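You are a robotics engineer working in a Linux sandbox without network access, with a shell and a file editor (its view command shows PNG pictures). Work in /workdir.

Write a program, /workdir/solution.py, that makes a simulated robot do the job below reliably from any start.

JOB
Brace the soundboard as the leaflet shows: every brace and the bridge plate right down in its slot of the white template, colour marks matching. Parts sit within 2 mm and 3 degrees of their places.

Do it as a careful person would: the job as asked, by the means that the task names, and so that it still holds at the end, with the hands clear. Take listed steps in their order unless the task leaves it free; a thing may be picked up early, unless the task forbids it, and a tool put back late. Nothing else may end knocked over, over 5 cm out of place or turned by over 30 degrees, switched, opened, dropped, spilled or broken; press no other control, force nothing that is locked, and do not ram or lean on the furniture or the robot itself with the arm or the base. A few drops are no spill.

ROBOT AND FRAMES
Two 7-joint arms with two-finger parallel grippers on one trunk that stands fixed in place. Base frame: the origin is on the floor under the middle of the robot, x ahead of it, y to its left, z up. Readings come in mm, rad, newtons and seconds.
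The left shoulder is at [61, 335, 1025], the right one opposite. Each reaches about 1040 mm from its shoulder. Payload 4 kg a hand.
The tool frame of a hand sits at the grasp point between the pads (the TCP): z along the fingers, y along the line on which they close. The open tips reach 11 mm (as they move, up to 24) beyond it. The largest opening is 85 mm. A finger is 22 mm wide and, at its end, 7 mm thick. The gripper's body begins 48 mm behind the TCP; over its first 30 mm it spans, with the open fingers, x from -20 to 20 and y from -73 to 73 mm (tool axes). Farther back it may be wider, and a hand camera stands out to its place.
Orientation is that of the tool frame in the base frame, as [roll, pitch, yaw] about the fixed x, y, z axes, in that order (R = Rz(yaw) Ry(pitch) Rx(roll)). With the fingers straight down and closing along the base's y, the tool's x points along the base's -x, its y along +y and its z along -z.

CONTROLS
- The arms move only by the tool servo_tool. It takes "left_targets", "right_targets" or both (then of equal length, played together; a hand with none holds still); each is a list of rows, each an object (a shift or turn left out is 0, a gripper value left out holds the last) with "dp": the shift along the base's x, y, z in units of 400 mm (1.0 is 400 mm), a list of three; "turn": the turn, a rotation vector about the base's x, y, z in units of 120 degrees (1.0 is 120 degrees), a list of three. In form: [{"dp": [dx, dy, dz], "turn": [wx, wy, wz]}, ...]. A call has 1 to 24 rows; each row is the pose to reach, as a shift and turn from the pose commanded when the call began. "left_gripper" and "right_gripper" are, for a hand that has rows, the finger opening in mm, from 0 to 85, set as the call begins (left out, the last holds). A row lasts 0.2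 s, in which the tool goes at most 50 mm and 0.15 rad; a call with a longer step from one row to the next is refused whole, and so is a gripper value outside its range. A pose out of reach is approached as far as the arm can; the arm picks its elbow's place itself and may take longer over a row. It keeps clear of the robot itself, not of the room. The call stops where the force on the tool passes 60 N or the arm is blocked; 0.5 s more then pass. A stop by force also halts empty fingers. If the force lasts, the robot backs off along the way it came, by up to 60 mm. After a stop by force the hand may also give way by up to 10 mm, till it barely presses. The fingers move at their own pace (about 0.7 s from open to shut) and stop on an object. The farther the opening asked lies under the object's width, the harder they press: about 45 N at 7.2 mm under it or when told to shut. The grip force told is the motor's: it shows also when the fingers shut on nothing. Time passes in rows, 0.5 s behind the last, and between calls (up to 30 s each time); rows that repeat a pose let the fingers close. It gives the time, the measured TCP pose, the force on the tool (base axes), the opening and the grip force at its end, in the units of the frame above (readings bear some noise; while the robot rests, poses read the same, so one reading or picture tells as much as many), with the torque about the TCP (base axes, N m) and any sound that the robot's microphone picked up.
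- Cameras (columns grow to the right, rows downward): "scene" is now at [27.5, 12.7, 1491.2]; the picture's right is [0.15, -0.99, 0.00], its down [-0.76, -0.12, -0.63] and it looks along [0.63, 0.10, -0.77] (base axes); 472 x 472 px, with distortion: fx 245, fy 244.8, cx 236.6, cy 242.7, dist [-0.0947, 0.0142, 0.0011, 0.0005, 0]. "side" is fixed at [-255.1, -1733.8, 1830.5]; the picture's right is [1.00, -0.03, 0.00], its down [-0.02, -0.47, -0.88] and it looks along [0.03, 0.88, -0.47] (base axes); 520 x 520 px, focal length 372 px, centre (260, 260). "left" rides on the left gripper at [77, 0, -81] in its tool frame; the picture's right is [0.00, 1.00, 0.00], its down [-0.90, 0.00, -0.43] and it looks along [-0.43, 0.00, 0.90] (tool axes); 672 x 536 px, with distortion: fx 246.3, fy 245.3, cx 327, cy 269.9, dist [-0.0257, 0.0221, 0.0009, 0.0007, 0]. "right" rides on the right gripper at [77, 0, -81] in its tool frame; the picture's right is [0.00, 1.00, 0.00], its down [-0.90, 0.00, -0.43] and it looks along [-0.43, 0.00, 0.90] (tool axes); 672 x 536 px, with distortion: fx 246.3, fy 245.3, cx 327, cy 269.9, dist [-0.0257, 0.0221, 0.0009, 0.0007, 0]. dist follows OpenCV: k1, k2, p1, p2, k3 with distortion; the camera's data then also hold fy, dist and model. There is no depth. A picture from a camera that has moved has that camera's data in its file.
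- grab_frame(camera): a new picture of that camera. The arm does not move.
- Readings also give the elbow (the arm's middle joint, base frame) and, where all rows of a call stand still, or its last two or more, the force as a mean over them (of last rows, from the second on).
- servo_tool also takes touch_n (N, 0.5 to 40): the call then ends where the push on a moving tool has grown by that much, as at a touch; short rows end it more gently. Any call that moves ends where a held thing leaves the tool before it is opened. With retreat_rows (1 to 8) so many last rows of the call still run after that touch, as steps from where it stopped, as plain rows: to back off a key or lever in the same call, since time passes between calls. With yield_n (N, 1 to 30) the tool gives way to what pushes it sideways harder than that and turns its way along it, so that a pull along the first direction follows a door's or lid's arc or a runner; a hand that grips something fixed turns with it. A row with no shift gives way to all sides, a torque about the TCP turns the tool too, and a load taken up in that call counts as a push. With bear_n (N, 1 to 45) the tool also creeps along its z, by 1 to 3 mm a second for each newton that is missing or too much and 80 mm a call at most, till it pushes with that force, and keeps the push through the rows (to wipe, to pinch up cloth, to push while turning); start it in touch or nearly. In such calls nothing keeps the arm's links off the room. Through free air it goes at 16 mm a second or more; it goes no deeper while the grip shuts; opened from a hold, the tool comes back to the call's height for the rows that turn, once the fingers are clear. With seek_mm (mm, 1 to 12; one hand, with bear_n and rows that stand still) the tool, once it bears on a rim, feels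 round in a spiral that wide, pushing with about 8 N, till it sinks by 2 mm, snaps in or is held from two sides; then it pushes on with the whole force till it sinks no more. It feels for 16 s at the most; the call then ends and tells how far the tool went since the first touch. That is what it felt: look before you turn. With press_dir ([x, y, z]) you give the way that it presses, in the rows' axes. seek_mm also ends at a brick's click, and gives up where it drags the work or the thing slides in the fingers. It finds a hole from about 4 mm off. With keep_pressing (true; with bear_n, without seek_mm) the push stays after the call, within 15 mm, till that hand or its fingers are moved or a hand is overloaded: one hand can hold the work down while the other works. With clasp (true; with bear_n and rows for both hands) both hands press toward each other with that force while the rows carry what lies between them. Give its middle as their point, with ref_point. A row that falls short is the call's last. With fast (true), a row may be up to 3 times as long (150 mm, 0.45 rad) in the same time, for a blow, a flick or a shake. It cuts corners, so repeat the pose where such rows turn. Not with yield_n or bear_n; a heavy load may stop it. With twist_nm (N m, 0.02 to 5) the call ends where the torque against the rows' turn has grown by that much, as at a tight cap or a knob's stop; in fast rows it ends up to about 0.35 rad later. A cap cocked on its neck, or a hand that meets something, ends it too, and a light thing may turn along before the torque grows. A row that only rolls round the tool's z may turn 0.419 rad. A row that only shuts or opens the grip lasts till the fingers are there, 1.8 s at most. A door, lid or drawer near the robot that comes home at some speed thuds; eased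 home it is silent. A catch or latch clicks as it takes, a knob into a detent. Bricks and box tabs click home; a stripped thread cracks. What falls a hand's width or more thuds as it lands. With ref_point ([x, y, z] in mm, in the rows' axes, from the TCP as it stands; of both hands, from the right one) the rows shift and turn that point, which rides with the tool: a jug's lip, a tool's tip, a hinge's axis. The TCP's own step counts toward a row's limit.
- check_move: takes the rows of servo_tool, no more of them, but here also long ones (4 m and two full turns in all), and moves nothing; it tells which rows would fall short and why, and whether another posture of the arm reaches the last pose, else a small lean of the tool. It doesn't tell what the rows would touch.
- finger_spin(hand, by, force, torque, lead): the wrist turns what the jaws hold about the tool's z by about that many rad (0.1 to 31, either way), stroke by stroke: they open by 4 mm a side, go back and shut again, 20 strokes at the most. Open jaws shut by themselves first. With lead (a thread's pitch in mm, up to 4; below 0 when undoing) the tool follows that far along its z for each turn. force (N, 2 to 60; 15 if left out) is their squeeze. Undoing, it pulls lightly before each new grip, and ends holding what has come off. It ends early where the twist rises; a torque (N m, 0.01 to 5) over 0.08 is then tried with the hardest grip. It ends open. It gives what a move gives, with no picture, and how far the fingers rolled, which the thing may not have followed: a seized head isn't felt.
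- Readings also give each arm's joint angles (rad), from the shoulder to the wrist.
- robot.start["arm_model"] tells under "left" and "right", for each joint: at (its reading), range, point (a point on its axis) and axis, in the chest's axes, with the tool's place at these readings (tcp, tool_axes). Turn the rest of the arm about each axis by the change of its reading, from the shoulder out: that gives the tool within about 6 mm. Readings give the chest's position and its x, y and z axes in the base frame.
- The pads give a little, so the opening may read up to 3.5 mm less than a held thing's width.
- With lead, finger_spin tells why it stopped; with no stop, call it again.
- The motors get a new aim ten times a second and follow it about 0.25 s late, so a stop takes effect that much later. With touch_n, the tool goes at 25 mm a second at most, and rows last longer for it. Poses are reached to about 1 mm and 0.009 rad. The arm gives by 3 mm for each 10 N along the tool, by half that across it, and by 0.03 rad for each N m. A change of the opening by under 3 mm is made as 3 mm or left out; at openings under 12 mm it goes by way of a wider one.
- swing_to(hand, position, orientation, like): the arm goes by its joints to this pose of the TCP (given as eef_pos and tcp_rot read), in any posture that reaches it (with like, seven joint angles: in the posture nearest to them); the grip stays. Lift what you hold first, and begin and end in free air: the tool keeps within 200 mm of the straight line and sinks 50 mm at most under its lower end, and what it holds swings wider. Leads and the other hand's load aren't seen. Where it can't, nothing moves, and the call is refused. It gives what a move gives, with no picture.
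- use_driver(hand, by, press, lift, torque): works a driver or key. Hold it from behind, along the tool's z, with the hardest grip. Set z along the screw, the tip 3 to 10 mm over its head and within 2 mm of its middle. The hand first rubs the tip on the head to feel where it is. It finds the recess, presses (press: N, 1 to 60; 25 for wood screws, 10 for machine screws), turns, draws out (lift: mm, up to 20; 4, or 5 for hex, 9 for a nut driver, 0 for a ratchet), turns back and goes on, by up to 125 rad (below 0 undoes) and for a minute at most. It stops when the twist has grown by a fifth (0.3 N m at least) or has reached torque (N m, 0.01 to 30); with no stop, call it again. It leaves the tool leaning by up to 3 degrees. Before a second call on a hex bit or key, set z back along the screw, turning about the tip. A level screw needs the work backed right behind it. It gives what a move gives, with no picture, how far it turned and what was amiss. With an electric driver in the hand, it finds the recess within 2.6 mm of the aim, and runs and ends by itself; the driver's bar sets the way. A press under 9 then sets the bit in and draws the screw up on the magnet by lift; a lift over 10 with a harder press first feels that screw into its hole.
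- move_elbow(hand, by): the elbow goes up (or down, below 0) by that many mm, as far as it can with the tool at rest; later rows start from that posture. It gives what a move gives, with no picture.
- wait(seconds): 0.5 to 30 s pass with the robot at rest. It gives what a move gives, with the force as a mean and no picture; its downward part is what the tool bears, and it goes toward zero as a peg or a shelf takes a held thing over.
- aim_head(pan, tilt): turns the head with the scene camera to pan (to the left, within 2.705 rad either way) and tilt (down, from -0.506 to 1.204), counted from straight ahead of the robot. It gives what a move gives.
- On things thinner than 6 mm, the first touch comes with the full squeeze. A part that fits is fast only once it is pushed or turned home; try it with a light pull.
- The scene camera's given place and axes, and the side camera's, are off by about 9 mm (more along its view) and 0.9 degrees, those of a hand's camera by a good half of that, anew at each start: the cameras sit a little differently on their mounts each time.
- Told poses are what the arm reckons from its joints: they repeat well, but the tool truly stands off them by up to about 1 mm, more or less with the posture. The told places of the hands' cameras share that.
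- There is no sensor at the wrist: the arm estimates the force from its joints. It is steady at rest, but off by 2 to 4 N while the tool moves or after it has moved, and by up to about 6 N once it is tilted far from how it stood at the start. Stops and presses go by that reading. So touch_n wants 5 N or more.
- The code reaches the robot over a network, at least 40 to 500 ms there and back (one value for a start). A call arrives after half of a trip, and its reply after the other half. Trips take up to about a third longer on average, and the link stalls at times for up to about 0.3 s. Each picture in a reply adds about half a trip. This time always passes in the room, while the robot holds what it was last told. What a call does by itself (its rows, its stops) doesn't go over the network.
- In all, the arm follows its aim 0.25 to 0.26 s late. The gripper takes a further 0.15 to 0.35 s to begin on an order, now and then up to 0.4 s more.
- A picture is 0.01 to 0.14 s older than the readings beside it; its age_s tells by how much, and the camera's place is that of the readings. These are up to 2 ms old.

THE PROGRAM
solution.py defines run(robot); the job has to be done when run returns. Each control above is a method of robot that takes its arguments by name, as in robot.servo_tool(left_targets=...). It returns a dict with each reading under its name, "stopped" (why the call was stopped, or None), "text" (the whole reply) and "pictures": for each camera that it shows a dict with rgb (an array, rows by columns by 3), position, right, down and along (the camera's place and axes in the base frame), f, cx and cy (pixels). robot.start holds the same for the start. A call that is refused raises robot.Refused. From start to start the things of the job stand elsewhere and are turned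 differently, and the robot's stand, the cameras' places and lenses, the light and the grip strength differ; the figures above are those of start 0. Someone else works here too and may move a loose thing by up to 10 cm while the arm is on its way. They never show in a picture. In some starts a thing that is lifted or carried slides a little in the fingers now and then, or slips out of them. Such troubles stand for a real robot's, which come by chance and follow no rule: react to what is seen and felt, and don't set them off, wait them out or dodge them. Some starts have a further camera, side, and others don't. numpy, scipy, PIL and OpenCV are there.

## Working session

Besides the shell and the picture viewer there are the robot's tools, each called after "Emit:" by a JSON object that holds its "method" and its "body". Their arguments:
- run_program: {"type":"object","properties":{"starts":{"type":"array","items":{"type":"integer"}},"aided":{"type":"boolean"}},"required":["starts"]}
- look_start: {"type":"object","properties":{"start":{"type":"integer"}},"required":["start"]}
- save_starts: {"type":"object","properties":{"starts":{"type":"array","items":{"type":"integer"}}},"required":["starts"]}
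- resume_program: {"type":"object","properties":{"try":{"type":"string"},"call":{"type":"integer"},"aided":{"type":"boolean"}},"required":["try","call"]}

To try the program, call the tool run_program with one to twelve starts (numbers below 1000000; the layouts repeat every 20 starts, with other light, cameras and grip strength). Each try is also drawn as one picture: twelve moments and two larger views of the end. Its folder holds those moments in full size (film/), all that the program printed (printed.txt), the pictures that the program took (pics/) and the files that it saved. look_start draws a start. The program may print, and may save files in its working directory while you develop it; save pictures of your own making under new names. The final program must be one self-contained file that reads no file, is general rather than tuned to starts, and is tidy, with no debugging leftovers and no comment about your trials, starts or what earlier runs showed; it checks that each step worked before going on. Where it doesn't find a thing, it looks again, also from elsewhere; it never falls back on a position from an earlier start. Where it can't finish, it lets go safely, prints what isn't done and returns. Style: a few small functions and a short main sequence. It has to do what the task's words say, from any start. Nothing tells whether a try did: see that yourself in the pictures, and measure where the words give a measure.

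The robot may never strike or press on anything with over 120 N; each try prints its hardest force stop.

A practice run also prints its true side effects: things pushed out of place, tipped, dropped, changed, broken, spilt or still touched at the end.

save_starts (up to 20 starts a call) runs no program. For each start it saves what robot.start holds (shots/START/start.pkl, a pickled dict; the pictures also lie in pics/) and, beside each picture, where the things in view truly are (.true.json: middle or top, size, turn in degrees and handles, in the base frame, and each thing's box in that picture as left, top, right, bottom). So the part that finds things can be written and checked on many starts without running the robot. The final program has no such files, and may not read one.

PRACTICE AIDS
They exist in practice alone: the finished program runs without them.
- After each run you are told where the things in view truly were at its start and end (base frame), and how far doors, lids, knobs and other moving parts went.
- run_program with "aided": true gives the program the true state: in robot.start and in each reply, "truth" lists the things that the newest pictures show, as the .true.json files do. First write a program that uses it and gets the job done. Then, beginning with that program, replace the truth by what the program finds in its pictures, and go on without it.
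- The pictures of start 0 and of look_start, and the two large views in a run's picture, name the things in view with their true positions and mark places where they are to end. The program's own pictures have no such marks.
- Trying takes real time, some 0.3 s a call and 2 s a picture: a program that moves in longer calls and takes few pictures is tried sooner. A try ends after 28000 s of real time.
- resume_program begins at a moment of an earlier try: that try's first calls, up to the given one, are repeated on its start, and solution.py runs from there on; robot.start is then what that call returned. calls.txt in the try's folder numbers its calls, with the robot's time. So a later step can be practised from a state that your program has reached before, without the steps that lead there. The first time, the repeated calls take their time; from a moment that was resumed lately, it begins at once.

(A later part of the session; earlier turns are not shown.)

```bash
cd /workdir; cat src/10_geometry.py src/20_vision.py
```

```text
SLOT_DEPTH = 4.0
BOARD_HEIGHT = 27.0
BASE_HEIGHT = 20.0
BASE_MARGIN = 8.0
TABLE_HEIGHT = 740.0
TABLE_ROOM = (190.0, 440.0)
TRAY_HEIGHT = 17.0
MARK = (-96.6, -67.3)
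FINGER_TIP = 24.0
TIP_RETREAT = 2.5
CAMERA = (77.0, 0.0, -81.0)
WRIST = 309.5
NEAREST, REACH = 255.0, 715.0
PARK_JOINTS = [-0.14, 0.31, 0.61, 1.66, -0.19, 1.24, 2.37]
MAP_SCALE = 0.6
LEAST_ROLL = 0.07
UP = np.array([0.0, 0.0, 1.0])
DOWN = np.diag([-1.0, 1.0, -1.0, 1.0])

# Weights of red, green and blue under which a thing is brighter than what lies around it.
WHITE, WOOD, DARK, GREEN = (0, 0, 1), (1, 0, -0.8), (3, -6.5, 3), (0, 1, 0)


class Trouble(Exception):
    """A step did not work; it is worth another try."""


class Stuck(Exception):
    """The job cannot be carried on."""


# ---------------------------------------------------------------- geometry

def rigid(rotation, position):
    pose = np.eye(4)
    pose[:3, :3], pose[:3, 3] = rotation.as_matrix(), position
    return pose


def at(x=0.0, y=0.0, z=0.0, yaw=0.0, pitch=0.0, roll=0.0):
    return rigid(Rotation.from_euler("ZYX", [yaw, pitch, roll]), (x, y, z))


def nudge(six):
    return rigid(Rotation.from_rotvec(six[3:6]), six[:3])


def moved(pose, points):
    return np.asarray(points, float) @ pose[:3, :3].T + pose[:3, 3]


def raised(pose, height):
    return at(z=height) @ pose


def inverse(pose):
    return np.linalg.inv(pose)


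def heading(pose):
    return np.arctan2(-pose[0, 1], pose[1, 1])


def turn_between(start, goal):
    return Rotation.from_matrix(goal[:3, :3] @ start[:3, :3].T).as_rotvec()


def close(one, other, distance, angle):
    return np.linalg.norm((one - other)[:3, 3]) < distance and np.linalg.norm(turn_between(one, other)) < angle


def wrapped(angle):
    return (angle + np.pi) % (2 * np.pi) - np.pi


def unit(vectors):
    return vectors / np.maximum(np.linalg.norm(vectors, axis=-1, keepdims=True), 1e-9)


def edge_samples(start, end, outward, tint, spacing):
    """Rows of point, tangent, outward direction and colour weights along one edge."""
    start, end = np.asarray(start, float), np.asarray(end, float)
    length = np.linalg.norm(end - start)
    count = max(1, int(np.ceil(length / spacing)))
    points = start + (end - start) * ((np.arange(count) + 0.5) / count)[:, None]
    return np.stack([points] + [np.tile(row, (count, 1)) for row in (unit(end - start), outward, tint)], axis=1)


# ---------------------------------------------------------------- the template and the parts

def read_outlines(text):
    return [np.array([pair.split(",") for pair in outline.split()], float) for outline in text.split(";")]


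def mirrored(outline):
    return outline[::-1] * (1, -1)


class Template:
    """The white template's outlines, each with the white on its left."""

    def __init__(self):
        self.outlines = [np.vstack([half, mirrored(half)[1:-1]]) for half in read_outlines(HALVED)]
        self.outlines += read_outlines(PAIRED) + [mirrored(one) for one in read_outlines(PAIRED)]
        self.outlines += read_outlines(SINGLE)
        self.rim = self.outlines[0]
        corners = [np.c_[outline, np.zeros(len(outline))] for outline in self.outlines]
        self.samples = np.vstack([edge_samples(a, b, unit(np.cross(b - a, UP)), WHITE, 3.0)
                                  for ring in corners for a, b in zip(ring, np.roll(ring, -1, axis=0))])
        relief = np.zeros((500, 500))
        for outlines, height in (([self.widened(BASE_MARGIN)], BASE_HEIGHT), ([self.rim], BOARD_HEIGHT),
                                 (self.outlines[1:], BOARD_HEIGHT - SLOT_DEPTH)):
            cv2.fillPoly(relief, [np.int32(outline + 250) for outline in outlines], height)
        self.relief = cv2.dilate(relief, np.ones((3, 3)))

    def widened(self, margin):
        tangents = unit(np.roll(self.rim, -1, axis=0) - np.roll(self.rim, 1, axis=0))
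        return self.rim + margin * tangents[:, ::-1] * (1, -1)

    def edges(self, eye):
        return self.samples

    def drawing(self, yaw, scale, half):
        """How bright the board is from above: table 0, wood 0.5, template 1."""
        image = np.zeros((2 * half + 1, 2 * half + 1), np.float32)
        slots = [moved(slot, part.footprint)[:, :2] for part, slot in JOB]
        for index, outline in enumerate(self.outlines + slots):
            corners = outline @ at(yaw=yaw)[:2, :2].T * scale + half
            cv2.fillPoly(image, [np.int32(corners * 16)], 0.5 if index else 1.0, shift=4)
        return cv2.GaussianBlur(image, (0, 0), 1.0)


class Part:
    """A convex prism: `ring` is one end face, counterclockwise about `sweep`, which leads to the other.

    It counts as seen where the share `clear` of its edges shows. The fingertips hold it `bite` above its foot.
    `mark` is the colour channel of its mark, which shows from above at y = `stripe`.
    """

    def __init__(self, name, ring, sweep, tint, clear, bite, mark=None):
        self.name, self.tint, self.clear, self.bite, self.mark = name, tint, clear, bite, mark
        self.kind, self.frame, self.stripe = self, np.eye(4), 0.0
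        self.ring, self.sweep = ring, sweep = np.array(ring, float), np.array(sweep, float)
        self.corners = np.vstack([ring, ring + sweep])
        self.length, self.width, self.height = np.ptp(self.corners, axis=0)
        self.footprint = self.corners[self.corners[:, 2] < 0.1]
        self.footprint = self.footprint[np.argsort(np.arctan2(self.footprint[:, 1], self.footprint[:, 0]))]
        self.roof = np.array(sorted((x, z) for x, _, z in self.corners if x > 0 and z > 0.1))
        after, axis = np.roll(ring, -1, axis=0), unit(sweep)
        sides = unit(np.cross(after - ring, axis))
        self.creases = []
        for index, (a, b, side) in enumerate(zip(ring, after, sides)):
            self.creases += [(a, b, side, -axis), (a + sweep, b + sweep, side, axis),
                             (a, a + sweep, side, sides[index - 1])]

    def lying(self, side):
        """This part on its side, as a shape of its own; its `frame` is the pose of the standing `kind` in it."""
        frame = at(y=side * self.height / 2, z=self.width / 2, roll=side * np.pi / 2)
        ring, sweep = moved(frame, self.ring), frame[:3, :3] @ self.sweep
        shape = Part(self.name, ring, sweep, self.tint, self.clear, 1.2, self.mark)
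        shape.kind, shape.frame, shape.stripe = self, frame, side * (2.7 - self.height / 2)
        return shape

    def edges(self, eye):
        """The outline as seen from `eye`, and the ends of the colour mark."""
        rows = [edge_samples(a, b, one + other, self.tint, min(3.0, np.linalg.norm(b - a) / 6))
                for a, b, one, other in self.creases if ((eye - a) @ one > 0) != ((eye - a) @ other > 0)]
        if self.mark is not None:
            rows += [edge_samples(*[(x, self.stripe + y, self.height) for y in (-2.2, 2.2)], (toward, 0, 0), GREEN, 1.0)
                     for x, toward in zip(MARK, (1, -1))]
        return np.vstack(rows)


def brace(name, length, width, height, flat, toe, mark=None):
    """A brace with a flat top of that length, tapering to `toe` mm high at its ends."""
    profile = [(-length, 0), (-length, toe), (-flat, height), (flat, height), (length, toe), (length, 0)]
    return Part(name, [(x / 2, -width / 2, z) for x, z in profile], (0, width, 0), WOOD, 0.55, 3.0, mark)


def slot(x, y, degrees):
    return at(x, y, -SLOT_DEPTH, np.radians(degrees))


PLATE = Part("bridge plate", [(-58, 14, 0), (-29.5, -14, 0), (29.5, -14, 0), (58, 14, 0)], (0, 0, 3), DARK, 0.45, -3.5)
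RED = brace("red cross brace", 290, 8, 15, 200, 5, mark=0)
BLUE = brace("blue cross brace", 290, 8, 15, 200, 5, mark=2)
THICK = brace("thick upper brace", 179.4, 12, 16, 93, 5.3)
LONG_BAR = brace("long tone bar", 168.1, 7, 13, 90, 4.8)
SHORT_BAR = brace("short tone bar", 132, 7, 13, 66, 4.8)
SHORT = brace("short brace", 47.5, 6.4, 11, 20, 5.6)
TRAY = brace("plate's tray", 110, 56, 11, 109, 11)

# The leaflet's order. Colour marks lie on a part's -x side; so does the board's middle for the short braces.
JOB = [(PLATE, slot(-53.9, 0, 90)), (RED, slot(-20.4, -21.85, 47)), (BLUE, slot(-20.4, 21.85, -47)),
       (THICK, slot(140.15, 0, 90)), (LONG_BAR, slot(-110.3, 14.9, -74.5)), (SHORT_BAR, slot(-144.2, -27.5, -66.4)),
       (SHORT, slot(-46.75, 106.85, 43)), (SHORT, slot(-12.75, 70.95, 43)), (SHORT, slot(102.6, 49.55, -22.8)),
       (SHORT, slot(-46.75, -106.85, -43)), (SHORT, slot(-12.75, -70.95, -43)), (SHORT, slot(102.6, -49.55, 22.8))]
TEMPLATE = Template()
Thing = namedtuple("Thing", "part pose")


def overlap(one, other):
    """Whether two things lie along each other in the same place."""
    short, long = sorted((one, other), key=lambda thing: thing.part.length)
    x, y, _ = moved(inverse(long.pose) @ short.pose, np.outer((-0.3, 0, 0.3), (short.part.length, 0, 0))).T
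    return np.sum((np.abs(x) < long.part.length / 2) & (np.abs(y) < 0.8 * long.part.width)) > 1


class Bench:
    """What is known of the workplace: the board's pose, the filled slots, the loose parts and the plate's tray."""

    def __init__(self, board):
        self.board, self.table = board, board[2, 3] - BOARD_HEIGHT
        self.filled, self.loose, self.trays = [], [], []

    def empty(self, part):
        return [index for index, (kind, _) in enumerate(JOB) if kind is part and index not in self.filled]

    def seats(self, part):
        """The empty slots' numbers, each with the ways round that the part may go in."""
        turns = (0, np.pi) if part.mark is None and part is not PLATE else (0,)
        return [(index, JOB[index][1] @ at(yaw=turn)) for index in self.empty(part) for turn in turns]

    def known(self, part):
        return [thing for thing in self.loose if thing.part.kind is part]

    def learn(self, things):
        self.loose = [one for one in self.loose if not any(overlap(one, new) for new in things)] + things

    def forget(self, thing):
        self.loose = [one for one in self.loose if one is not thing]

    def placed(self):
        return [Thing(JOB[index][0], self.board @ JOB[index][1]) for index in self.filled]

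    def things(self):
        return self.placed() + self.trays + self.loose

    def ground(self, points, but=None):
        """The height of the table, the board or any thing `but` that one at each point."""
        x, y, _ = np.int32(moved(inverse(self.board), points).T + 250).clip(0, 499)
        heights = self.table + TEMPLATE.relief[y, x]
        for part, pose in (thing for thing in self.things() if thing is not but):
            x, y, _ = moved(inverse(pose), points).T
            roof = pose[2, 3] + pose[2, 0] * x + np.interp(np.abs(x), *part.roof.T)
            heights = np.maximum(heights, roof * (np.abs(x) < part.length / 2 + 1) * (np.abs(y) < part.width / 2 + 1))
        return heights

    def settled(self, part, pose):
        """The pose in which the part comes to rest there."""
        along, slopes = np.linspace(-0.5, 0.5, 61) * part.length, np.linspace(-0.6, 0.6, 121)
        heights = self.ground(moved(pose, np.outer(along, (1, 0, 0))))
        levels = (heights - np.outer(slopes, along)).max(axis=1)
        return at(*pose[:2, 3], levels.min(), heading(pose), -np.arctan(slopes[levels.argmin()]))

    def freedom(self, part, pose):
        """How far off a resting part may be, along and about its axes: on the table or the tray it lies flat."""
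        if self.on_table(pose) or self.on_tray(part, pose):
            return 5, 5, 0.5, 0.002, 0.002, 0.05
        return 5, 5, 3, 0.1 if part is PLATE else 0.02, 5 / part.length, 0.05

    def clearness(self, part, pose):
        """The share of a resting part's edges that has to show: less where it lies among other things."""
        return part.clear * (1 if self.on_table(pose) or self.on_tray(part, pose) else 0.7)

    def on_table(self, pose):
        return pose[2, 3] < self.table + 2.5

    def on_tray(self, part, pose):
        return part is PLATE and abs(pose[2, 3] - self.table - TRAY_HEIGHT) < 1.8 and pose[2, 2] > 0.999


# ---------------------------------------------------------------- seeing

class View:
    """One picture of a hand camera, with the camera's and the hand's pose."""

    def __init__(self, picture, gains, mount, tool, gap):
        self.rgb = np.float32(picture["rgb"] * gains)
        axes = np.column_stack([picture["right"], picture["down"], picture["along"]])
        self.told = rigid(Rotation.from_matrix(axes), tool[:3, 3]) @ at(0, -34.3, -106.4)
        self.camera = self.told @ mount
        self.focal = np.array([picture["f"], picture.get("fy", picture["f"])])
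        self.centre = np.array([picture["cx"], picture["cy"]])
        self.lens = picture.get("dist", np.zeros(5))
        self.tool, self.gap = tool, gap

    def pixels(self, points):
        local = (points - self.camera[:3, 3]) @ self.camera[:3, :3]
        depth = np.maximum(local[..., 2], 0.3 * np.linalg.norm(local, axis=-1))
        x, y = local[..., 0] / depth, local[..., 1] / depth
        k1, k2, p1, p2, k3 = self.lens
        r2 = x * x + y * y
        radial = 1 + r2 * (k1 + r2 * (k2 + r2 * k3))
        bent = [x * radial + 2 * p1 * x * y + p2 * (r2 + 2 * x * x),
                y * radial + 2 * p2 * x * y + p1 * (r2 + 2 * y * y)]
        return np.stack(bent, axis=-1) * self.focal + self.centre

    def shows(self, pixels):
        """Whether these pixels lie inside the picture and off the gripper."""
        offset = pixels - self.pixels(moved(self.tool, (11, 0, FINGER_TIP)))
        aside, below = np.abs(offset[..., 0]), offset[..., 1]
        gripper = (below > -5) & (aside < 1.15 * self.gap + 45 + 1.2 * below)
        between = (aside < 0.8 * self.gap) & (below < max(182 - self.gap, 150))
        inside = ((pixels > 5) & (pixels < np.array(self.rgb.shape[1::-1]) - 6)).all(axis=-1)
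        return inside & (between | ~gripper)

    def colours(self, pixels):
        if not pixels.size:
            return np.zeros(pixels.shape[:2] + (3,))
        return cv2.remap(self.rgb, pixels.astype(np.float32), None, cv2.INTER_CUBIC, borderMode=cv2.BORDER_REPLICATE)

    def from_above(self, middle, half, scale):
        """The level plane through `middle` as an image (x to the right, y down), its points and what of it is seen."""
        steps = np.arange(-int(half * scale), int(half * scale) + 1) / scale
        points = np.stack(np.meshgrid(steps, steps, [0.0]), axis=-1)[:, :, 0] + middle
        pixels = self.pixels(points)
        return self.colours(pixels), points, self.shows(pixels)

    def find_edges(self, thing, pose, reach):
        """Match the thing's edge points in sight with the picture's edges, up to `reach` pixels away."""
        samples = thing.edges(moved(inverse(pose), self.camera[:3, 3]))
        samples = samples[self.shows(self.pixels(moved(pose, samples[:, 0])))]
        points, tangents, outward, tints = samples.transpose(1, 0, 2)
        pixels = self.pixels(moved(pose, points))
        along = unit(self.pixels(moved(pose, points + 0.1 * tangents)) - pixels)
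        normals = along[:, ::-1] * (1, -1)
        normals *= np.sign(((self.pixels(moved(pose, points + 0.1 * outward)) - pixels) * normals).sum(1))[:, None]
        steps = np.arange(-int(4 * reach) - 8, int(4 * reach) + 9) / 4
        line = pixels[:, None] + normals[:, None] * steps[:, None]
        profile = sum(self.colours(line + side * along[:, None]) for side in (-1, 0, 1)) / 3
        slope = -4 * ndimage.gaussian_filter1d(np.einsum("nsc,nc->ns", profile, tints), 3, axis=1, order=1)
        peaks = (slope >= np.roll(slope, 1, 1)) & (slope > np.roll(slope, -1, 1)) & (np.abs(steps) <= reach)
        best = (peaks * slope * np.exp(-0.7 * (steps / reach) ** 2)).argmax(axis=1).clip(1, len(steps) - 2)
        rows = np.arange(len(best))
        before, top, after = (slope[rows, best + k] for k in (-1, 0, 1))
        offsets = steps[best] + 0.125 * (before - after) / np.minimum(before - 2 * top + after, -1e-6)
        trust = np.clip((top - 2) / 10, 0, 1) * peaks[rows, best]
        return Edges(self, points, pixels + normals * np.where(trust > 0, offsets, 0)[:, None], normals, trust,
                     np.abs(tangents[:, 0]) < 0.8, (tints != GREEN).any(axis=1))


Edges = namedtuple("Edges", "view points pixels normals trust across outline")
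Fit = namedtuple("Fit", "pose share exactness")


def fit(thing, pose, views, spread, reaches=(6, 4, 3, 2, 2)):
    """The pose at which the thing's edges best meet the pictures', the share of them that do, and how exactly.

    `spread` tells how far the given pose may be off: along and about the thing's own axes. The seventh unknown
    is the number of pixels by which blur makes the outline look larger. The share is the lesser of those for the
    edges along and across the thing.
    """
    def misses(seven):
        trial = pose @ nudge(seven)
        return np.concatenate([((one.view.pixels(moved(trial, one.points)) - one.pixels) * one.normals).sum(1)
                               + seven[6] * one.outline for one in found])

    seven, spread = np.zeros(7), np.r_[spread, 0.5]
    tiny = np.diag([1e-3] * 3 + [1e-5] * 3 + [1e-3])
    for reach in reaches:
        found = [view.find_edges(thing, pose @ nudge(seven), reach) for view in views]
        trust = np.concatenate([one.trust for one in found])
        for _ in range(4):
            miss = misses(seven)
            slopes = np.column_stack([(misses(seven + step) - miss) / step.sum() for step in tiny])
            weights = trust / (1 + (miss / (0.25 * reach)) ** 2) / (0.35 * reach) ** 2
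            stiffness = slopes.T @ (slopes * weights[:, None]) + np.diag(spread ** -2)
            seven = seven - np.linalg.solve(stiffness, slopes.T @ (weights * miss) + seven / spread ** 2)
    seven[6] = np.clip(seven[6], -0.5, 0.5)
    met, across = (np.abs(misses(seven)) < 1.2) & (trust > 0.15), np.concatenate([one.across for one in found])
    share = min(met[group].sum() / max(group.sum(), 5) for group in (across, ~across))
    return Fit(pose @ nudge(seven), share, trust @ np.exp(-1.4 * misses(seven) ** 2) / max(len(trust), 1))


def search_board(view, height):
    """Where the board looks to be in this picture, or None."""
    scale, half, best = 0.3, 68, (0.55, None)
    image, points, seen = view.from_above(np.r_[view.tool[:2, 3], height], 600, scale)
    image = cv2.GaussianBlur(image.min(axis=2), (0, 0), 1.0)
    image[~seen] = image[seen].mean()
    for yaw in np.radians(np.arange(0, 360, 3)):
        match = cv2.matchTemplate(image, TEMPLATE.drawing(yaw, scale, half), cv2.TM_CCOEFF_NORMED)
        _, score, _, (column, row) = cv2.minMaxLoc(match)
        if score > best[0]:
            best = score, at(*points[row + half, column + half], yaw)
    return best[1]


def see_board(view, guess, clear=0.48):
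    """The board's pose as this picture shows it, or None. The share `clear` of its edges has to show."""
    pose, share, _ = fit(TEMPLATE, guess, [view], (8, 8, 8, 0.02, 0.02, 0.04), (8, 5, 3, 2, 2))
    if share < clear and (guess := search_board(view, guess[2, 3])) is not None:
        pose, share, _ = fit(TEMPLATE, guess, [view], (15, 15, 30, 0.02, 0.02, 0.06), (8, 8, 6, 5, 3, 2, 2))
    return pose if share >= clear else None


def white_balance(view, board):
    """The gains for red, green and blue under which the template shows in a neutral white."""
    points, _, outward, _ = TEMPLATE.samples.transpose(1, 0, 2)
    pixels = view.pixels(moved(board, points - 3 * outward))
    return 210 / np.median(view.colours(pixels[None, view.shows(pixels)])[0], axis=0)


def solve_mount(views, boards, touching):
    """The camera's true place on the hand, and the board's pose. In the last view the fingers may touch the board."""
    def misses(twelve):
        mount, board, rows = nudge(twelve[:6]), boards[0] @ nudge(twelve[6:]), []
        for view, seen in zip(views, boards):
            patch = moved(inverse(seen), view.camera[:3, 3]) * (1, 1, 0) + [(70, 70, 0), (70, -70, 0), (-90, 0, 0)]
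            seen = view.told @ mount @ inverse(view.camera) @ seen
            rows += [moved(seen, patch) - moved(board, patch)]
        felt = moved(inverse(seen) @ view.tool, (0, 0, FINGER_TIP))[2]
        return np.r_[np.ravel(rows), 10 * felt * touching, 150 * board[2, :2], 0.03 * twelve[:3], 10 * twelve[3:6]]

    twelve = least_squares(misses, np.zeros(12), x_scale=[1, 1, 1, 0.005, 0.005, 0.005] * 2).x
    if misses(twelve).std() > 0.8:
        raise Trouble("the views of the board disagree")
    return nudge(twelve[:6]), boards[0] @ nudge(twelve[6:])
```

```bash
cd /workdir; cat src/00_head.py | cut -c1-160; cat src/30_detect.py src/40_hand.py src/50_setup.py
```

```text
"""Brace a guitar soundboard: every brace and the bridge plate goes into its slot of the white template.

Lengths are in mm and angles in rad. A pose is a 4x4 matrix. The board's frame lies in the template's top, where
the two cross slots meet, with x toward the neck. A part's frame lies in the middle of its foot, with x along it.
"""
from collections import namedtuple
from contextlib import suppress
from itertools import product

import cv2
import numpy as np
from scipy import ndimage
from scipy.optimize import least_squares
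from scipy.spatial.transform import Rotation

# The template's rim and windows: halves of symmetric outlines, outlines with a mirror twin, and single ones.
HALVED = """
    191.4,0 191.1,19 189.8,39 187.1,59.1 184.3,71.1 181.3,80.1 177.4,88.2 172.7,95 166.3,101.5 158.5,106.8
    150.3,110.8 141.3,113.6 132.3,115.1 122.2,115.5 106.9,113.7 68.4,104.3 56.3,103 44.3,103.6 32.1,106.3
    16.6,112.2 -23.4,134.2 -38.2,140.4 -51.1,144.5 -65.1,147.7 -79.7,149.5 -92.7,150 -106.3,149.3 -116.6,147.6
    -126.7,145.1 -137.8,140.9 -147.6,135.8 -156.9,129.6 -167.4,120.5 -175,112.1 -181.3,103.6 -187.8,92.3
    -194.1,77.8 -198,65.3 -201.6,50.4 -204,35.9 -206,17.7 -206.6,0;
    20.1,0 20.7,3.2 22.9,6.4 61.8,48.2 64.5,49.9 67.7,50.7 71.5,50 119.8,29.6 122.5,28 124.5,25.6 125.6,22.2
    125.8,0;
    154.6,0 154.6,69.6 155.6,73.2 157.9,75.9 160.7,77.3 164.1,77.7 167.9,76.3 170.7,73.4 173.2,66.4 176.1,51.1
    178.1,34.2 179.1,16.5 179.3,0"""
PAIRED = """
    -100.6,131.4 -98.3,135.7 -93.8,138.1 -84.5,138 -74.1,137 -59.8,134.5 -52.4,132.1 -49.1,128.3 -48.4,124.3
    -49.4,121 -50.9,118.8 -68.1,102.8 -71.3,101.1 -75.2,101 -77.8,102.1 -80,103.7 -98.5,123.6 -100.3,126.7;
    -3.2,109.3 -0.6,105.9 0.1,103 -0.1,100.5 -1.9,96.9 -34.8,66.3 -39,64.7 -43.2,65.5 -46.3,67.6 -53,75.1
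    -54.2,77.8 -54.4,81 -53.5,83.9 -51.7,86.4 -21.5,114.4 -17.3,115.7 -13.6,115.2;
    92.7,97.8 100.2,100.1 115.9,103 120.6,102.3 123.4,99.9 125,97.5 125.7,94.1 125.7,67.3 125.2,62.6 122.7,58.8
    118.7,56.9 114.2,57.3 94,65.8 90.8,68.1 89.1,71.4 88.8,74.6 89.6,77.4 92.8,82 89.1,86.7 88.4,90.8 89.7,94.7;
    53.3,89.6 56.2,86.2 57,82.7 56.5,79.8 54.7,76.9 18.8,38.2 5.7,24.3 2.9,22.8 -0.8,22.2 -5.1,23.7 -19.2,38.7
    -20.8,42.8 -20.5,46.3 -18.6,49.7 18,83.7 18.6,84.7 19.4,89.8 22,93.2 25.1,94.7 28.3,95 40,92.3 50.2,91"""
SINGLE = """
    -188.6,24 -185.8,24.6 -182.4,24 -179.7,22.4 -177.5,19.2 -125.7,-99.6 -121.5,-104.5 -120.9,-108.7
    -122.2,-112.8 -131.7,-123 -135.5,-125.7 -140.4,-126.2 -146.1,-122.8 -155.3,-115.7 -163.6,-107.4 -170.5,-98.4
    -177.4,-86.8 -182.9,-73.5 -187.3,-59.3 -190.8,-42.6 -193.3,-24.2 -194.3,-10.1 -194.4,6.1 -193.8,17.4
    -192.1,21.3;
    -110.1,94.3 -105.5,93.8 -102.4,91.6 -79,66.4 -76.8,63 -76.4,57.3 -76.4,-0.2 -77.8,-4.1 -80.6,-6.8 -82.7,-7.7
    -85.9,-8 -88.7,-7.3 -91.5,-5.2 -93.6,-1.5 -116.9,82.9 -117.2,87.6 -114.8,91.9;
    -138.9,125.8 -135.8,125.6 -132.9,124.2 -126.9,117.9 -125.4,114.1 -126.2,109.3 -129,106.1 -132.4,104.6
    -145.4,100.9 -146,99.7 -107.8,-38.5 -107.5,-42.1 -109,-45.7 -111.6,-48.2 -114.8,-49.4 -118.1,-49.2
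    -120.7,-48.1 -122.8,-46 -124.4,-43.2 -162.4,43.7 -164.2,44.9 -177.9,39 -181.7,38.4 -184.8,39.1 -187,40.7
    -188.5,42.6 -189.6,45.9 -189.4,49.6 -184.7,67.6 -178.8,82.8 -172.8,94.3 -166.3,103.5 -160.3,110.1
    -149.7,119.9 -142.3,124.8"""


# ---------------------------------------------------------------- finding loose parts

def disc(diameter):
    return cv2.getStructuringElement(cv2.MORPH_ELLIPSE, (int(diameter * MAP_SCALE) | 1,) * 2)


def likeness(view, middle, bench):
    """Maps of the level plane through `middle`: how much it looks like a brace and like the plate, where it shows."""
    def behind(corners, convex=False):
        eye = view.camera[:3, 3]
        shadow = eye + (corners - eye) * (middle[2] - eye[2]) / (corners[:, 2:] - eye[2])
        shadow = np.int32(np.round((shadow - points[0, 0])[:, :2] * MAP_SCALE))
        return cv2.fillPoly(np.zeros(seen.shape, np.uint8), [cv2.convexHull(shadow) if convex else shadow], 1) > 0

    def outline(corners, level):
        return behind(moved(bench.board, np.c_[corners, np.full(len(corners), level)]))

    image, points, seen = view.from_above(middle, 400, MAP_SCALE)
    red, green, blue = cv2.GaussianBlur(image.clip(1), (0, 0), 0.5).transpose(2, 0, 1)
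    warmth = np.log((red + 10) / (blue + 10))
    wood = (cv2.morphologyEx(warmth, cv2.MORPH_TOPHAT, disc(32)) - 0.08) / 0.15 * (red > 1.15 * blue)
    board, base = outline(TEMPLATE.widened(-1.5), 0), TEMPLATE.widened(BASE_MARGIN + 1.5)
    windows = seen & np.any([outline(window, 0) for window in TEMPLATE.outlines[1:]], axis=0)
    wood[board] = (warmth[board] - np.median(warmth[windows]) - 0.08) / 0.1 if windows.any() else 0
    brown = np.uint8((red > 1.22 * green) & (red > 1.2 * blue) & (green < 135))
    brown = cv2.morphologyEx(brown, cv2.MORPH_CLOSE, disc(9))
    wood[cv2.dilate(cv2.erode(brown, disc(18)), disc(24)) > 0] = 0
    wood[(red + green < 1.18 * blue) & (blue > 90)] = 1
    hidden = ~board & (outline(base, BASE_HEIGHT - BOARD_HEIGHT) | outline(base, -BOARD_HEIGHT))
    for part, pose in bench.placed():
        hidden |= ndimage.binary_dilation(behind(moved(pose, part.corners), True))
    return np.ma.array([cv2.morphologyEx(wood.clip(0, 1), cv2.MORPH_OPEN, disc(5)), brown], mask=[hidden | ~seen] * 2)


def strips(likely, middle, length, width):
    """Poses of the strips of about this size that stand out in a map; what is hidden counts half inside a strip."""
    def total(image, long, wide):
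        return cv2.blur(image, (int(long * MAP_SCALE) | 1, int(wide * MAP_SCALE) | 1)) * long * wide

    half, found, poses = len(likely) // 2, [], []
    maps = np.float32([likely.filled(0.5), likely.filled(0)])
    for yaw in np.arange(0, np.pi, 9 / length):
        turn = cv2.getRotationMatrix2D((half, half), np.degrees(yaw), 1)
        inside, around = (cv2.warpAffine(image, turn, likely.shape) for image in maps)
        ends = (total(around, length + 22, width) - total(around, length + 6, width)) / (16 * width)
        sides = (total(around, length, width + 30) - total(around, length, width + 14)) / (16 * length)
        score = total(inside, length, width) / (length * width) - 0.7 * ends - 0.7 * sides
        for row, column in np.argwhere((score > 0.57) & (score == cv2.dilate(score, np.ones((9, 9))))):
            shift = np.array([column - half, row - half]) / MAP_SCALE
            found.append((score[row, column], at(*middle, yaw) @ at(*shift)))
    for _, pose in sorted(found, key=lambda one: -one[0]):
        if not any(close(pose, other, 20, 4) for other in poses):
            poses.append(pose)
    return poses


def right_way_round(part, pose, views):
    """Whether the colour mark, or the plate's long side, is where this pose has it."""
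    def colour(*spots):
        points = moved(pose, [(x, y + part.stripe, part.height) for x, y in spots])
        view = min(views, key=lambda one: (not one.shows(one.pixels(points)).all(),
                                           np.linalg.norm(one.camera[:3, 3] - points[0])))
        return view.colours(view.pixels(points)[None])[0].mean(axis=0)

    if part is PLATE:
        inside, outside = colour((-43, 8), (-39, 6), (39, 6), (43, 8)), colour((-43, -8), (-47, -6), (47, -6), (43, -8))
        return (inside - outside) @ DARK > 0
    mark = colour((-88, 0), (-82, 0), (-76, 0))
    return part.mark is None or mark[part.mark] > 1.45 * mark[1]


def guesses(views, middle, bench, kinds, fallen):
    """Shapes and poses that the colours suggest: as laid out, or also as `fallen` parts may lie."""
    for level in (0, 14, 28) if fallen else (0,):
        centre = np.r_[middle[:2], bench.table + level + 8]
        wood, brown = np.ma.array([likeness(view, centre, bench) for view in views]).mean(axis=0)
        if level == 0 and PLATE in kinds:
            for rough in strips(brown, centre, TRAY.length, TRAY.width):
                yield PLATE, raised(rough, TRAY_HEIGHT - 8)
        for part in kinds:
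            sides = () if part is PLATE or not fallen else (1,) if part.mark is None else (1, -1)
            shapes = [part] + [part.lying(side) for side in sides]
            likely, length = (brown, 0.8 * part.length) if part is PLATE else (wood, part.length)
            for rough in strips(likely, centre, length, part.width):
                pose = bench.settled(part, rough)
                if abs(pose[2, 3] - bench.table - level) < 12:
                    yield from product(shapes, [pose])


def spot(views, middle, bench, kinds, fallen):
    """Parts of these kinds, not known so far, that the views agree on; the longest and clearest first."""
    def judge(part, guess):
        pose, share, exactness = fit(part, guess, views, bench.freedom(part, guess), (9, 6, 4, 3, 2, 2)[not fallen:])
        good = min(share, (share + exactness) / 2) > bench.clearness(part, guess) and right_way_round(part, pose, views)
        pose = pose @ at(roll=-pose[2, 1] if abs(pose[2, 1]) < LEAST_ROLL else 0)
        return good * (share + exactness + part.length / 600 + (part.mark is not None)), Thing(part, pose)

    found, things = [], []
    for part, rough in guesses(views, middle, bench, kinds, fallen):
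        whole = np.any([view.shows(view.pixels(moved(rough, part.corners))) for view in views], axis=0).all()
        if whole and abs(rough[1, 3] - bench.board[1, 3]) < 560:
            found += [judge(part, rough), judge(part, rough @ at(yaw=np.pi))]
    braces = [thing for thing in bench.placed() if thing.part is not PLATE]
    for score, thing in sorted(found, key=lambda one: -one[0]):
        if score > 0 and not any(overlap(thing, other) for other in things + braces):
            rivals = [other for other in bench.loose if overlap(thing, other)]
            if all(other.part.kind is not thing.part.kind and judge(*other)[0] < score for other in rivals):
                things.append(thing)
    return things


def presence(views, board, index):
    """How much it looks as if this slot holds its part, from 0 to 1."""
    part, pose = JOB[index][0], board @ JOB[index][1]
    maps = [likeness(view, moved(pose, (0, 0, part.height)), Bench(board))[int(part is PLATE)] for view in views]
    likely = np.ma.array(maps).mean(axis=0).filled(1)
    steps = np.outer(np.linspace(-0.3, 0.3, 15) * part.length, pose[:2, 0])
    columns, rows = np.int32(np.round(steps * MAP_SCALE)).T + len(likely) // 2
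    return likely[rows, columns].mean()


# ---------------------------------------------------------------- moving

class Hand:
    """One arm with its gripper and camera. `tool` is the pose as read, `aim` the pose as commanded."""

    def __init__(self, robot, name):
        self.robot, self.name = robot, name
        self.side = 1 if name == "left" else -1
        self.shoulder = np.array([61.0, 335.0 * self.side, 1025.0])
        self.mount, self.gains = np.eye(4), np.ones(3)
        self.read(robot.start)
        self.aim = self.tool

    def read(self, reply):
        self.tool = rigid(Rotation.from_euler("xyz", reply[self.name + "_tcp_rot"]), reply[self.name + "_eef_pos"])
        self.gap, self.squeeze = reply[self.name + "_finger_gap"], reply[self.name + "_grasp_force"]
        self.joints = list(reply[self.name + "_joint angles"])

    def call(self, control, **arguments):
        try:
            reply = getattr(self.robot, control)(**arguments)
        except self.robot.Refused as refusal:
            raise Trouble(f"{control} was refused: {refusal}") from None
        self.read(reply)
        return reply

    def stretch(self, pose):
        """The distance from shoulder to wrist, and its bearing."""
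        line = moved(pose, (0, 0, -WRIST)) - self.shoulder
        return np.linalg.norm(line), np.arctan2(line[1], line[0])

    def twist(self, pose):
        """About what the last joint reads at this pose."""
        return wrapped(np.pi - self.side * (heading(pose) - self.stretch(pose)[1]))

    def reaches(self, pose):
        length = self.stretch(pose)[0]
        return NEAREST < length < REACH and (length < REACH - 60 or abs(self.twist(pose)) < 2.95)

    def play(self, poses, gap=None, **options):
        """Go through these poses, one a row; tells what stopped the arm, if anything."""
        if gap is not None:
            options[self.name + "_gripper"] = float(gap)
        for first in range(0, len(poses), 20):
            batch = poses[first:first + 20]
            rows = [{"dp": ((pose - self.aim)[:3, 3] / 400).tolist(),
                     "turn": (turn_between(self.aim, pose) / np.radians(120)).tolist()} for pose in batch]
            reply = self.call("servo_tool", **{self.name + "_targets": rows}, **options)
            self.aim = self.tool if reply["stopped"] or "out of reach" in reply["text"] else batch[-1]
            if reply["stopped"] or not close(batch[-1], self.tool, 8, 0.05):
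                return reply["stopped"] or "it fell short"
        return None

    def path(self, goal, turn, step):
        """Poses along a line to `goal`, turning by `turn` about the vertical; it bends where it leaves the reach."""
        start, poses = self.aim, []
        shift, tilt = (goal - start)[:3, 3], turn_between(start, at(yaw=-turn) @ goal)
        swing = 2 * WRIST * (abs(turn) * np.linalg.norm(start[:2, 2]) + np.linalg.norm(tilt))
        count = int(max((np.linalg.norm(shift) + swing) / step, (abs(turn) + np.linalg.norm(tilt)) / 0.14)) + 1
        for part in np.arange(1, count + 1) / count:
            pose = rigid(Rotation.from_rotvec(UP * turn * part) * Rotation.from_rotvec(tilt * part)
                         * Rotation.from_matrix(start[:3, :3]), start[:3, 3] + shift * part)
            length, bearing = self.stretch(pose)
            excess = max(length - max(REACH, self.stretch(start)[0], self.stretch(goal)[0]), 0)
            poses.append(at(-excess * np.cos(bearing), -excess * np.sin(bearing)) @ pose)
        return poses

    def slide(self, goal, step, **options):
        """Move straight to `goal`, turning the short way; tells what stopped the arm, if anything."""
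        return self.play(self.path(goal, wrapped(heading(goal) - heading(self.aim)), step), **options)

    def go(self, goal, gap=None, step=45.0):
        """Move through free air, turning whichever way the last joint has room for."""
        turn = wrapped(heading(goal) - heading(self.aim))
        now = self.joints[6] + wrapped(self.twist(self.aim) - self.joints[6])
        then = now - self.side * (turn - wrapped(self.stretch(goal)[1] - self.stretch(self.aim)[1]))
        if abs(then) > np.pi + 0.1 and not close(self.aim, goal, 60, 0.3):
            turn += self.side * np.sign(then) * 2 * np.pi
        stop = self.play(self.path(goal, turn, step), gap)
        if stop:
            raise Trouble(f"the {self.name} arm stopped: {stop}")

    def travel(self, goal, height, gap=None, front=np.inf):
        """Go up to `height`, across and down; what lies beyond x = `front` is left and entered straight."""
        start, end = (raised(pose, max(height - pose[2, 3], 0)) for pose in (self.aim, goal))
        inner = [at(min(front - pose[0, 3], 0)) @ pose for pose in (start, end)]
        for pose in [start] + inner + [end, goal]:
            if not close(pose, self.aim, 0.1, 0.001):
                self.go(pose, gap if pose is not start else None)

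    def feel_down(self, depth, force=6.0):
        """Sink until the hand or its load touches something; tells whether it did."""
        return self.slide(raised(self.aim, -depth), max(depth / 19, 1.5), touch_n=force)

    def set_gap(self, gap):
        self.play([self.aim], gap)

    def grip(self, width):
        self.set_gap(max(width - 7, 0))

    def holds(self, width):
        return -2.5 < self.gap - width < 1.5

    def rest(self):
        self.call("wait", seconds=0.5)

    def look(self):
        self.rest()
        picture = self.robot.grab_frame(camera=self.name)["pictures"][self.name]
        return View(picture, self.gains, self.mount, self.tool, self.gap)

    def vantage(self, point, height, yaw):
        """A pose that has `point` under the camera; it leans as far as it takes to be in reach."""
        bearing = np.arctan2(*(point - self.shoulder)[1::-1])
        poses = [at(*point, bearing, -lean) @ at(yaw=yaw + turn - bearing) @ at(x=50, z=height) @ DOWN
                 for lean in sorted(np.arange(-5, 9) / 10, key=abs) for turn in (0, 0.35, -0.35)]
        return next(filter(self.reaches, poses), poses[-1])

    def let_go(self):
        """Set down whatever the hand holds, and lift the hand off the work."""
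        self.rest()
        if self.squeeze > 1.5 and self.gap > 2:
            self.feel_down(max(self.tool[2, 3] - TABLE_HEIGHT - FINGER_TIP, 1))
            self.set_gap(self.gap + 12)
        self.slide(raised(self.aim, 40), 20)
        self.aim = self.tool

    def awkward(self):
        """Whether the arm has left its usual posture."""
        return self.joints[1] < 0.1 or abs(self.joints[2]) > 1.3 or self.joints[5] < 0

    def park(self):
        """Wait high up beside the work, with the elbow up."""
        goal = at(400, 560 * self.side, 1010, np.pi / 2 * self.side) @ DOWN
        with suppress(Trouble):
            self.travel(goal, 930)
        if not close(self.tool, goal, 10, 0.1) or self.awkward():
            position, angles = goal[:3, 3].tolist(), Rotation.from_matrix(goal[:3, :3]).as_euler("xyz").tolist()
            self.call("swing_to", hand=self.name, position=position, orientation=angles, like=PARK_JOINTS)
            self.aim = goal


# ---------------------------------------------------------------- getting ready

def find_board(hand):
    """Look over the table in front of the robot until the board shows."""
    for x, y in ((430, 40), (530, 40), (450, -150), (450, 200), (330, 40)):
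        hand.travel(hand.vantage(np.array([x, y, TABLE_HEIGHT]), 290, 0.3 * hand.side), 1030, gap=0)
        board = see_board(hand.look(), at(x, y, TABLE_HEIGHT + BOARD_HEIGHT))
        if board is not None:
            return at(*board[:2, 3], TABLE_HEIGHT + BOARD_HEIGHT, heading(board))
    raise Trouble("the soundboard was not found")


def calibrate(hand, board):
    """Learn how the camera sits on the hand by seeing the board from all round and touching it."""
    views, boards = [], []
    for x, y, yaw in ((-130, -40, 0.6), (-130, 0, 4.8), (0, -90, 3.4), (110, 0, 2.0)):
        hand.travel(hand.vantage(moved(board, (x * hand.side, y, 0)), 165, yaw * hand.side), board[2, 3] + 165, gap=0)
        view = hand.look()
        seen = see_board(view, board, 0.88)
        if seen is not None:
            views, boards = views + [view], boards + [seen]
    if len(views) < 3:
        raise Trouble("the board was not seen from enough sides")
    hand.gains = hand.gains * white_balance(views[0], boards[0])
    hand.mount, board = solve_mount(views, boards, False)
    hand.go(at(*moved(board, (-22, 0, FINGER_TIP + 20)), heading(board) + np.pi * (hand.side > 0)) @ DOWN)
    touched, view = hand.feel_down(42), hand.look()
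    hand.go(raised(hand.aim, 60))
    seen = see_board(view, board)
    if not touched or seen is None:
        raise Trouble("the template was not felt")
    hand.mount, board = solve_mount(views + [view], boards + [seen], True)
    return at(*board[:3, 3], heading(board))
```

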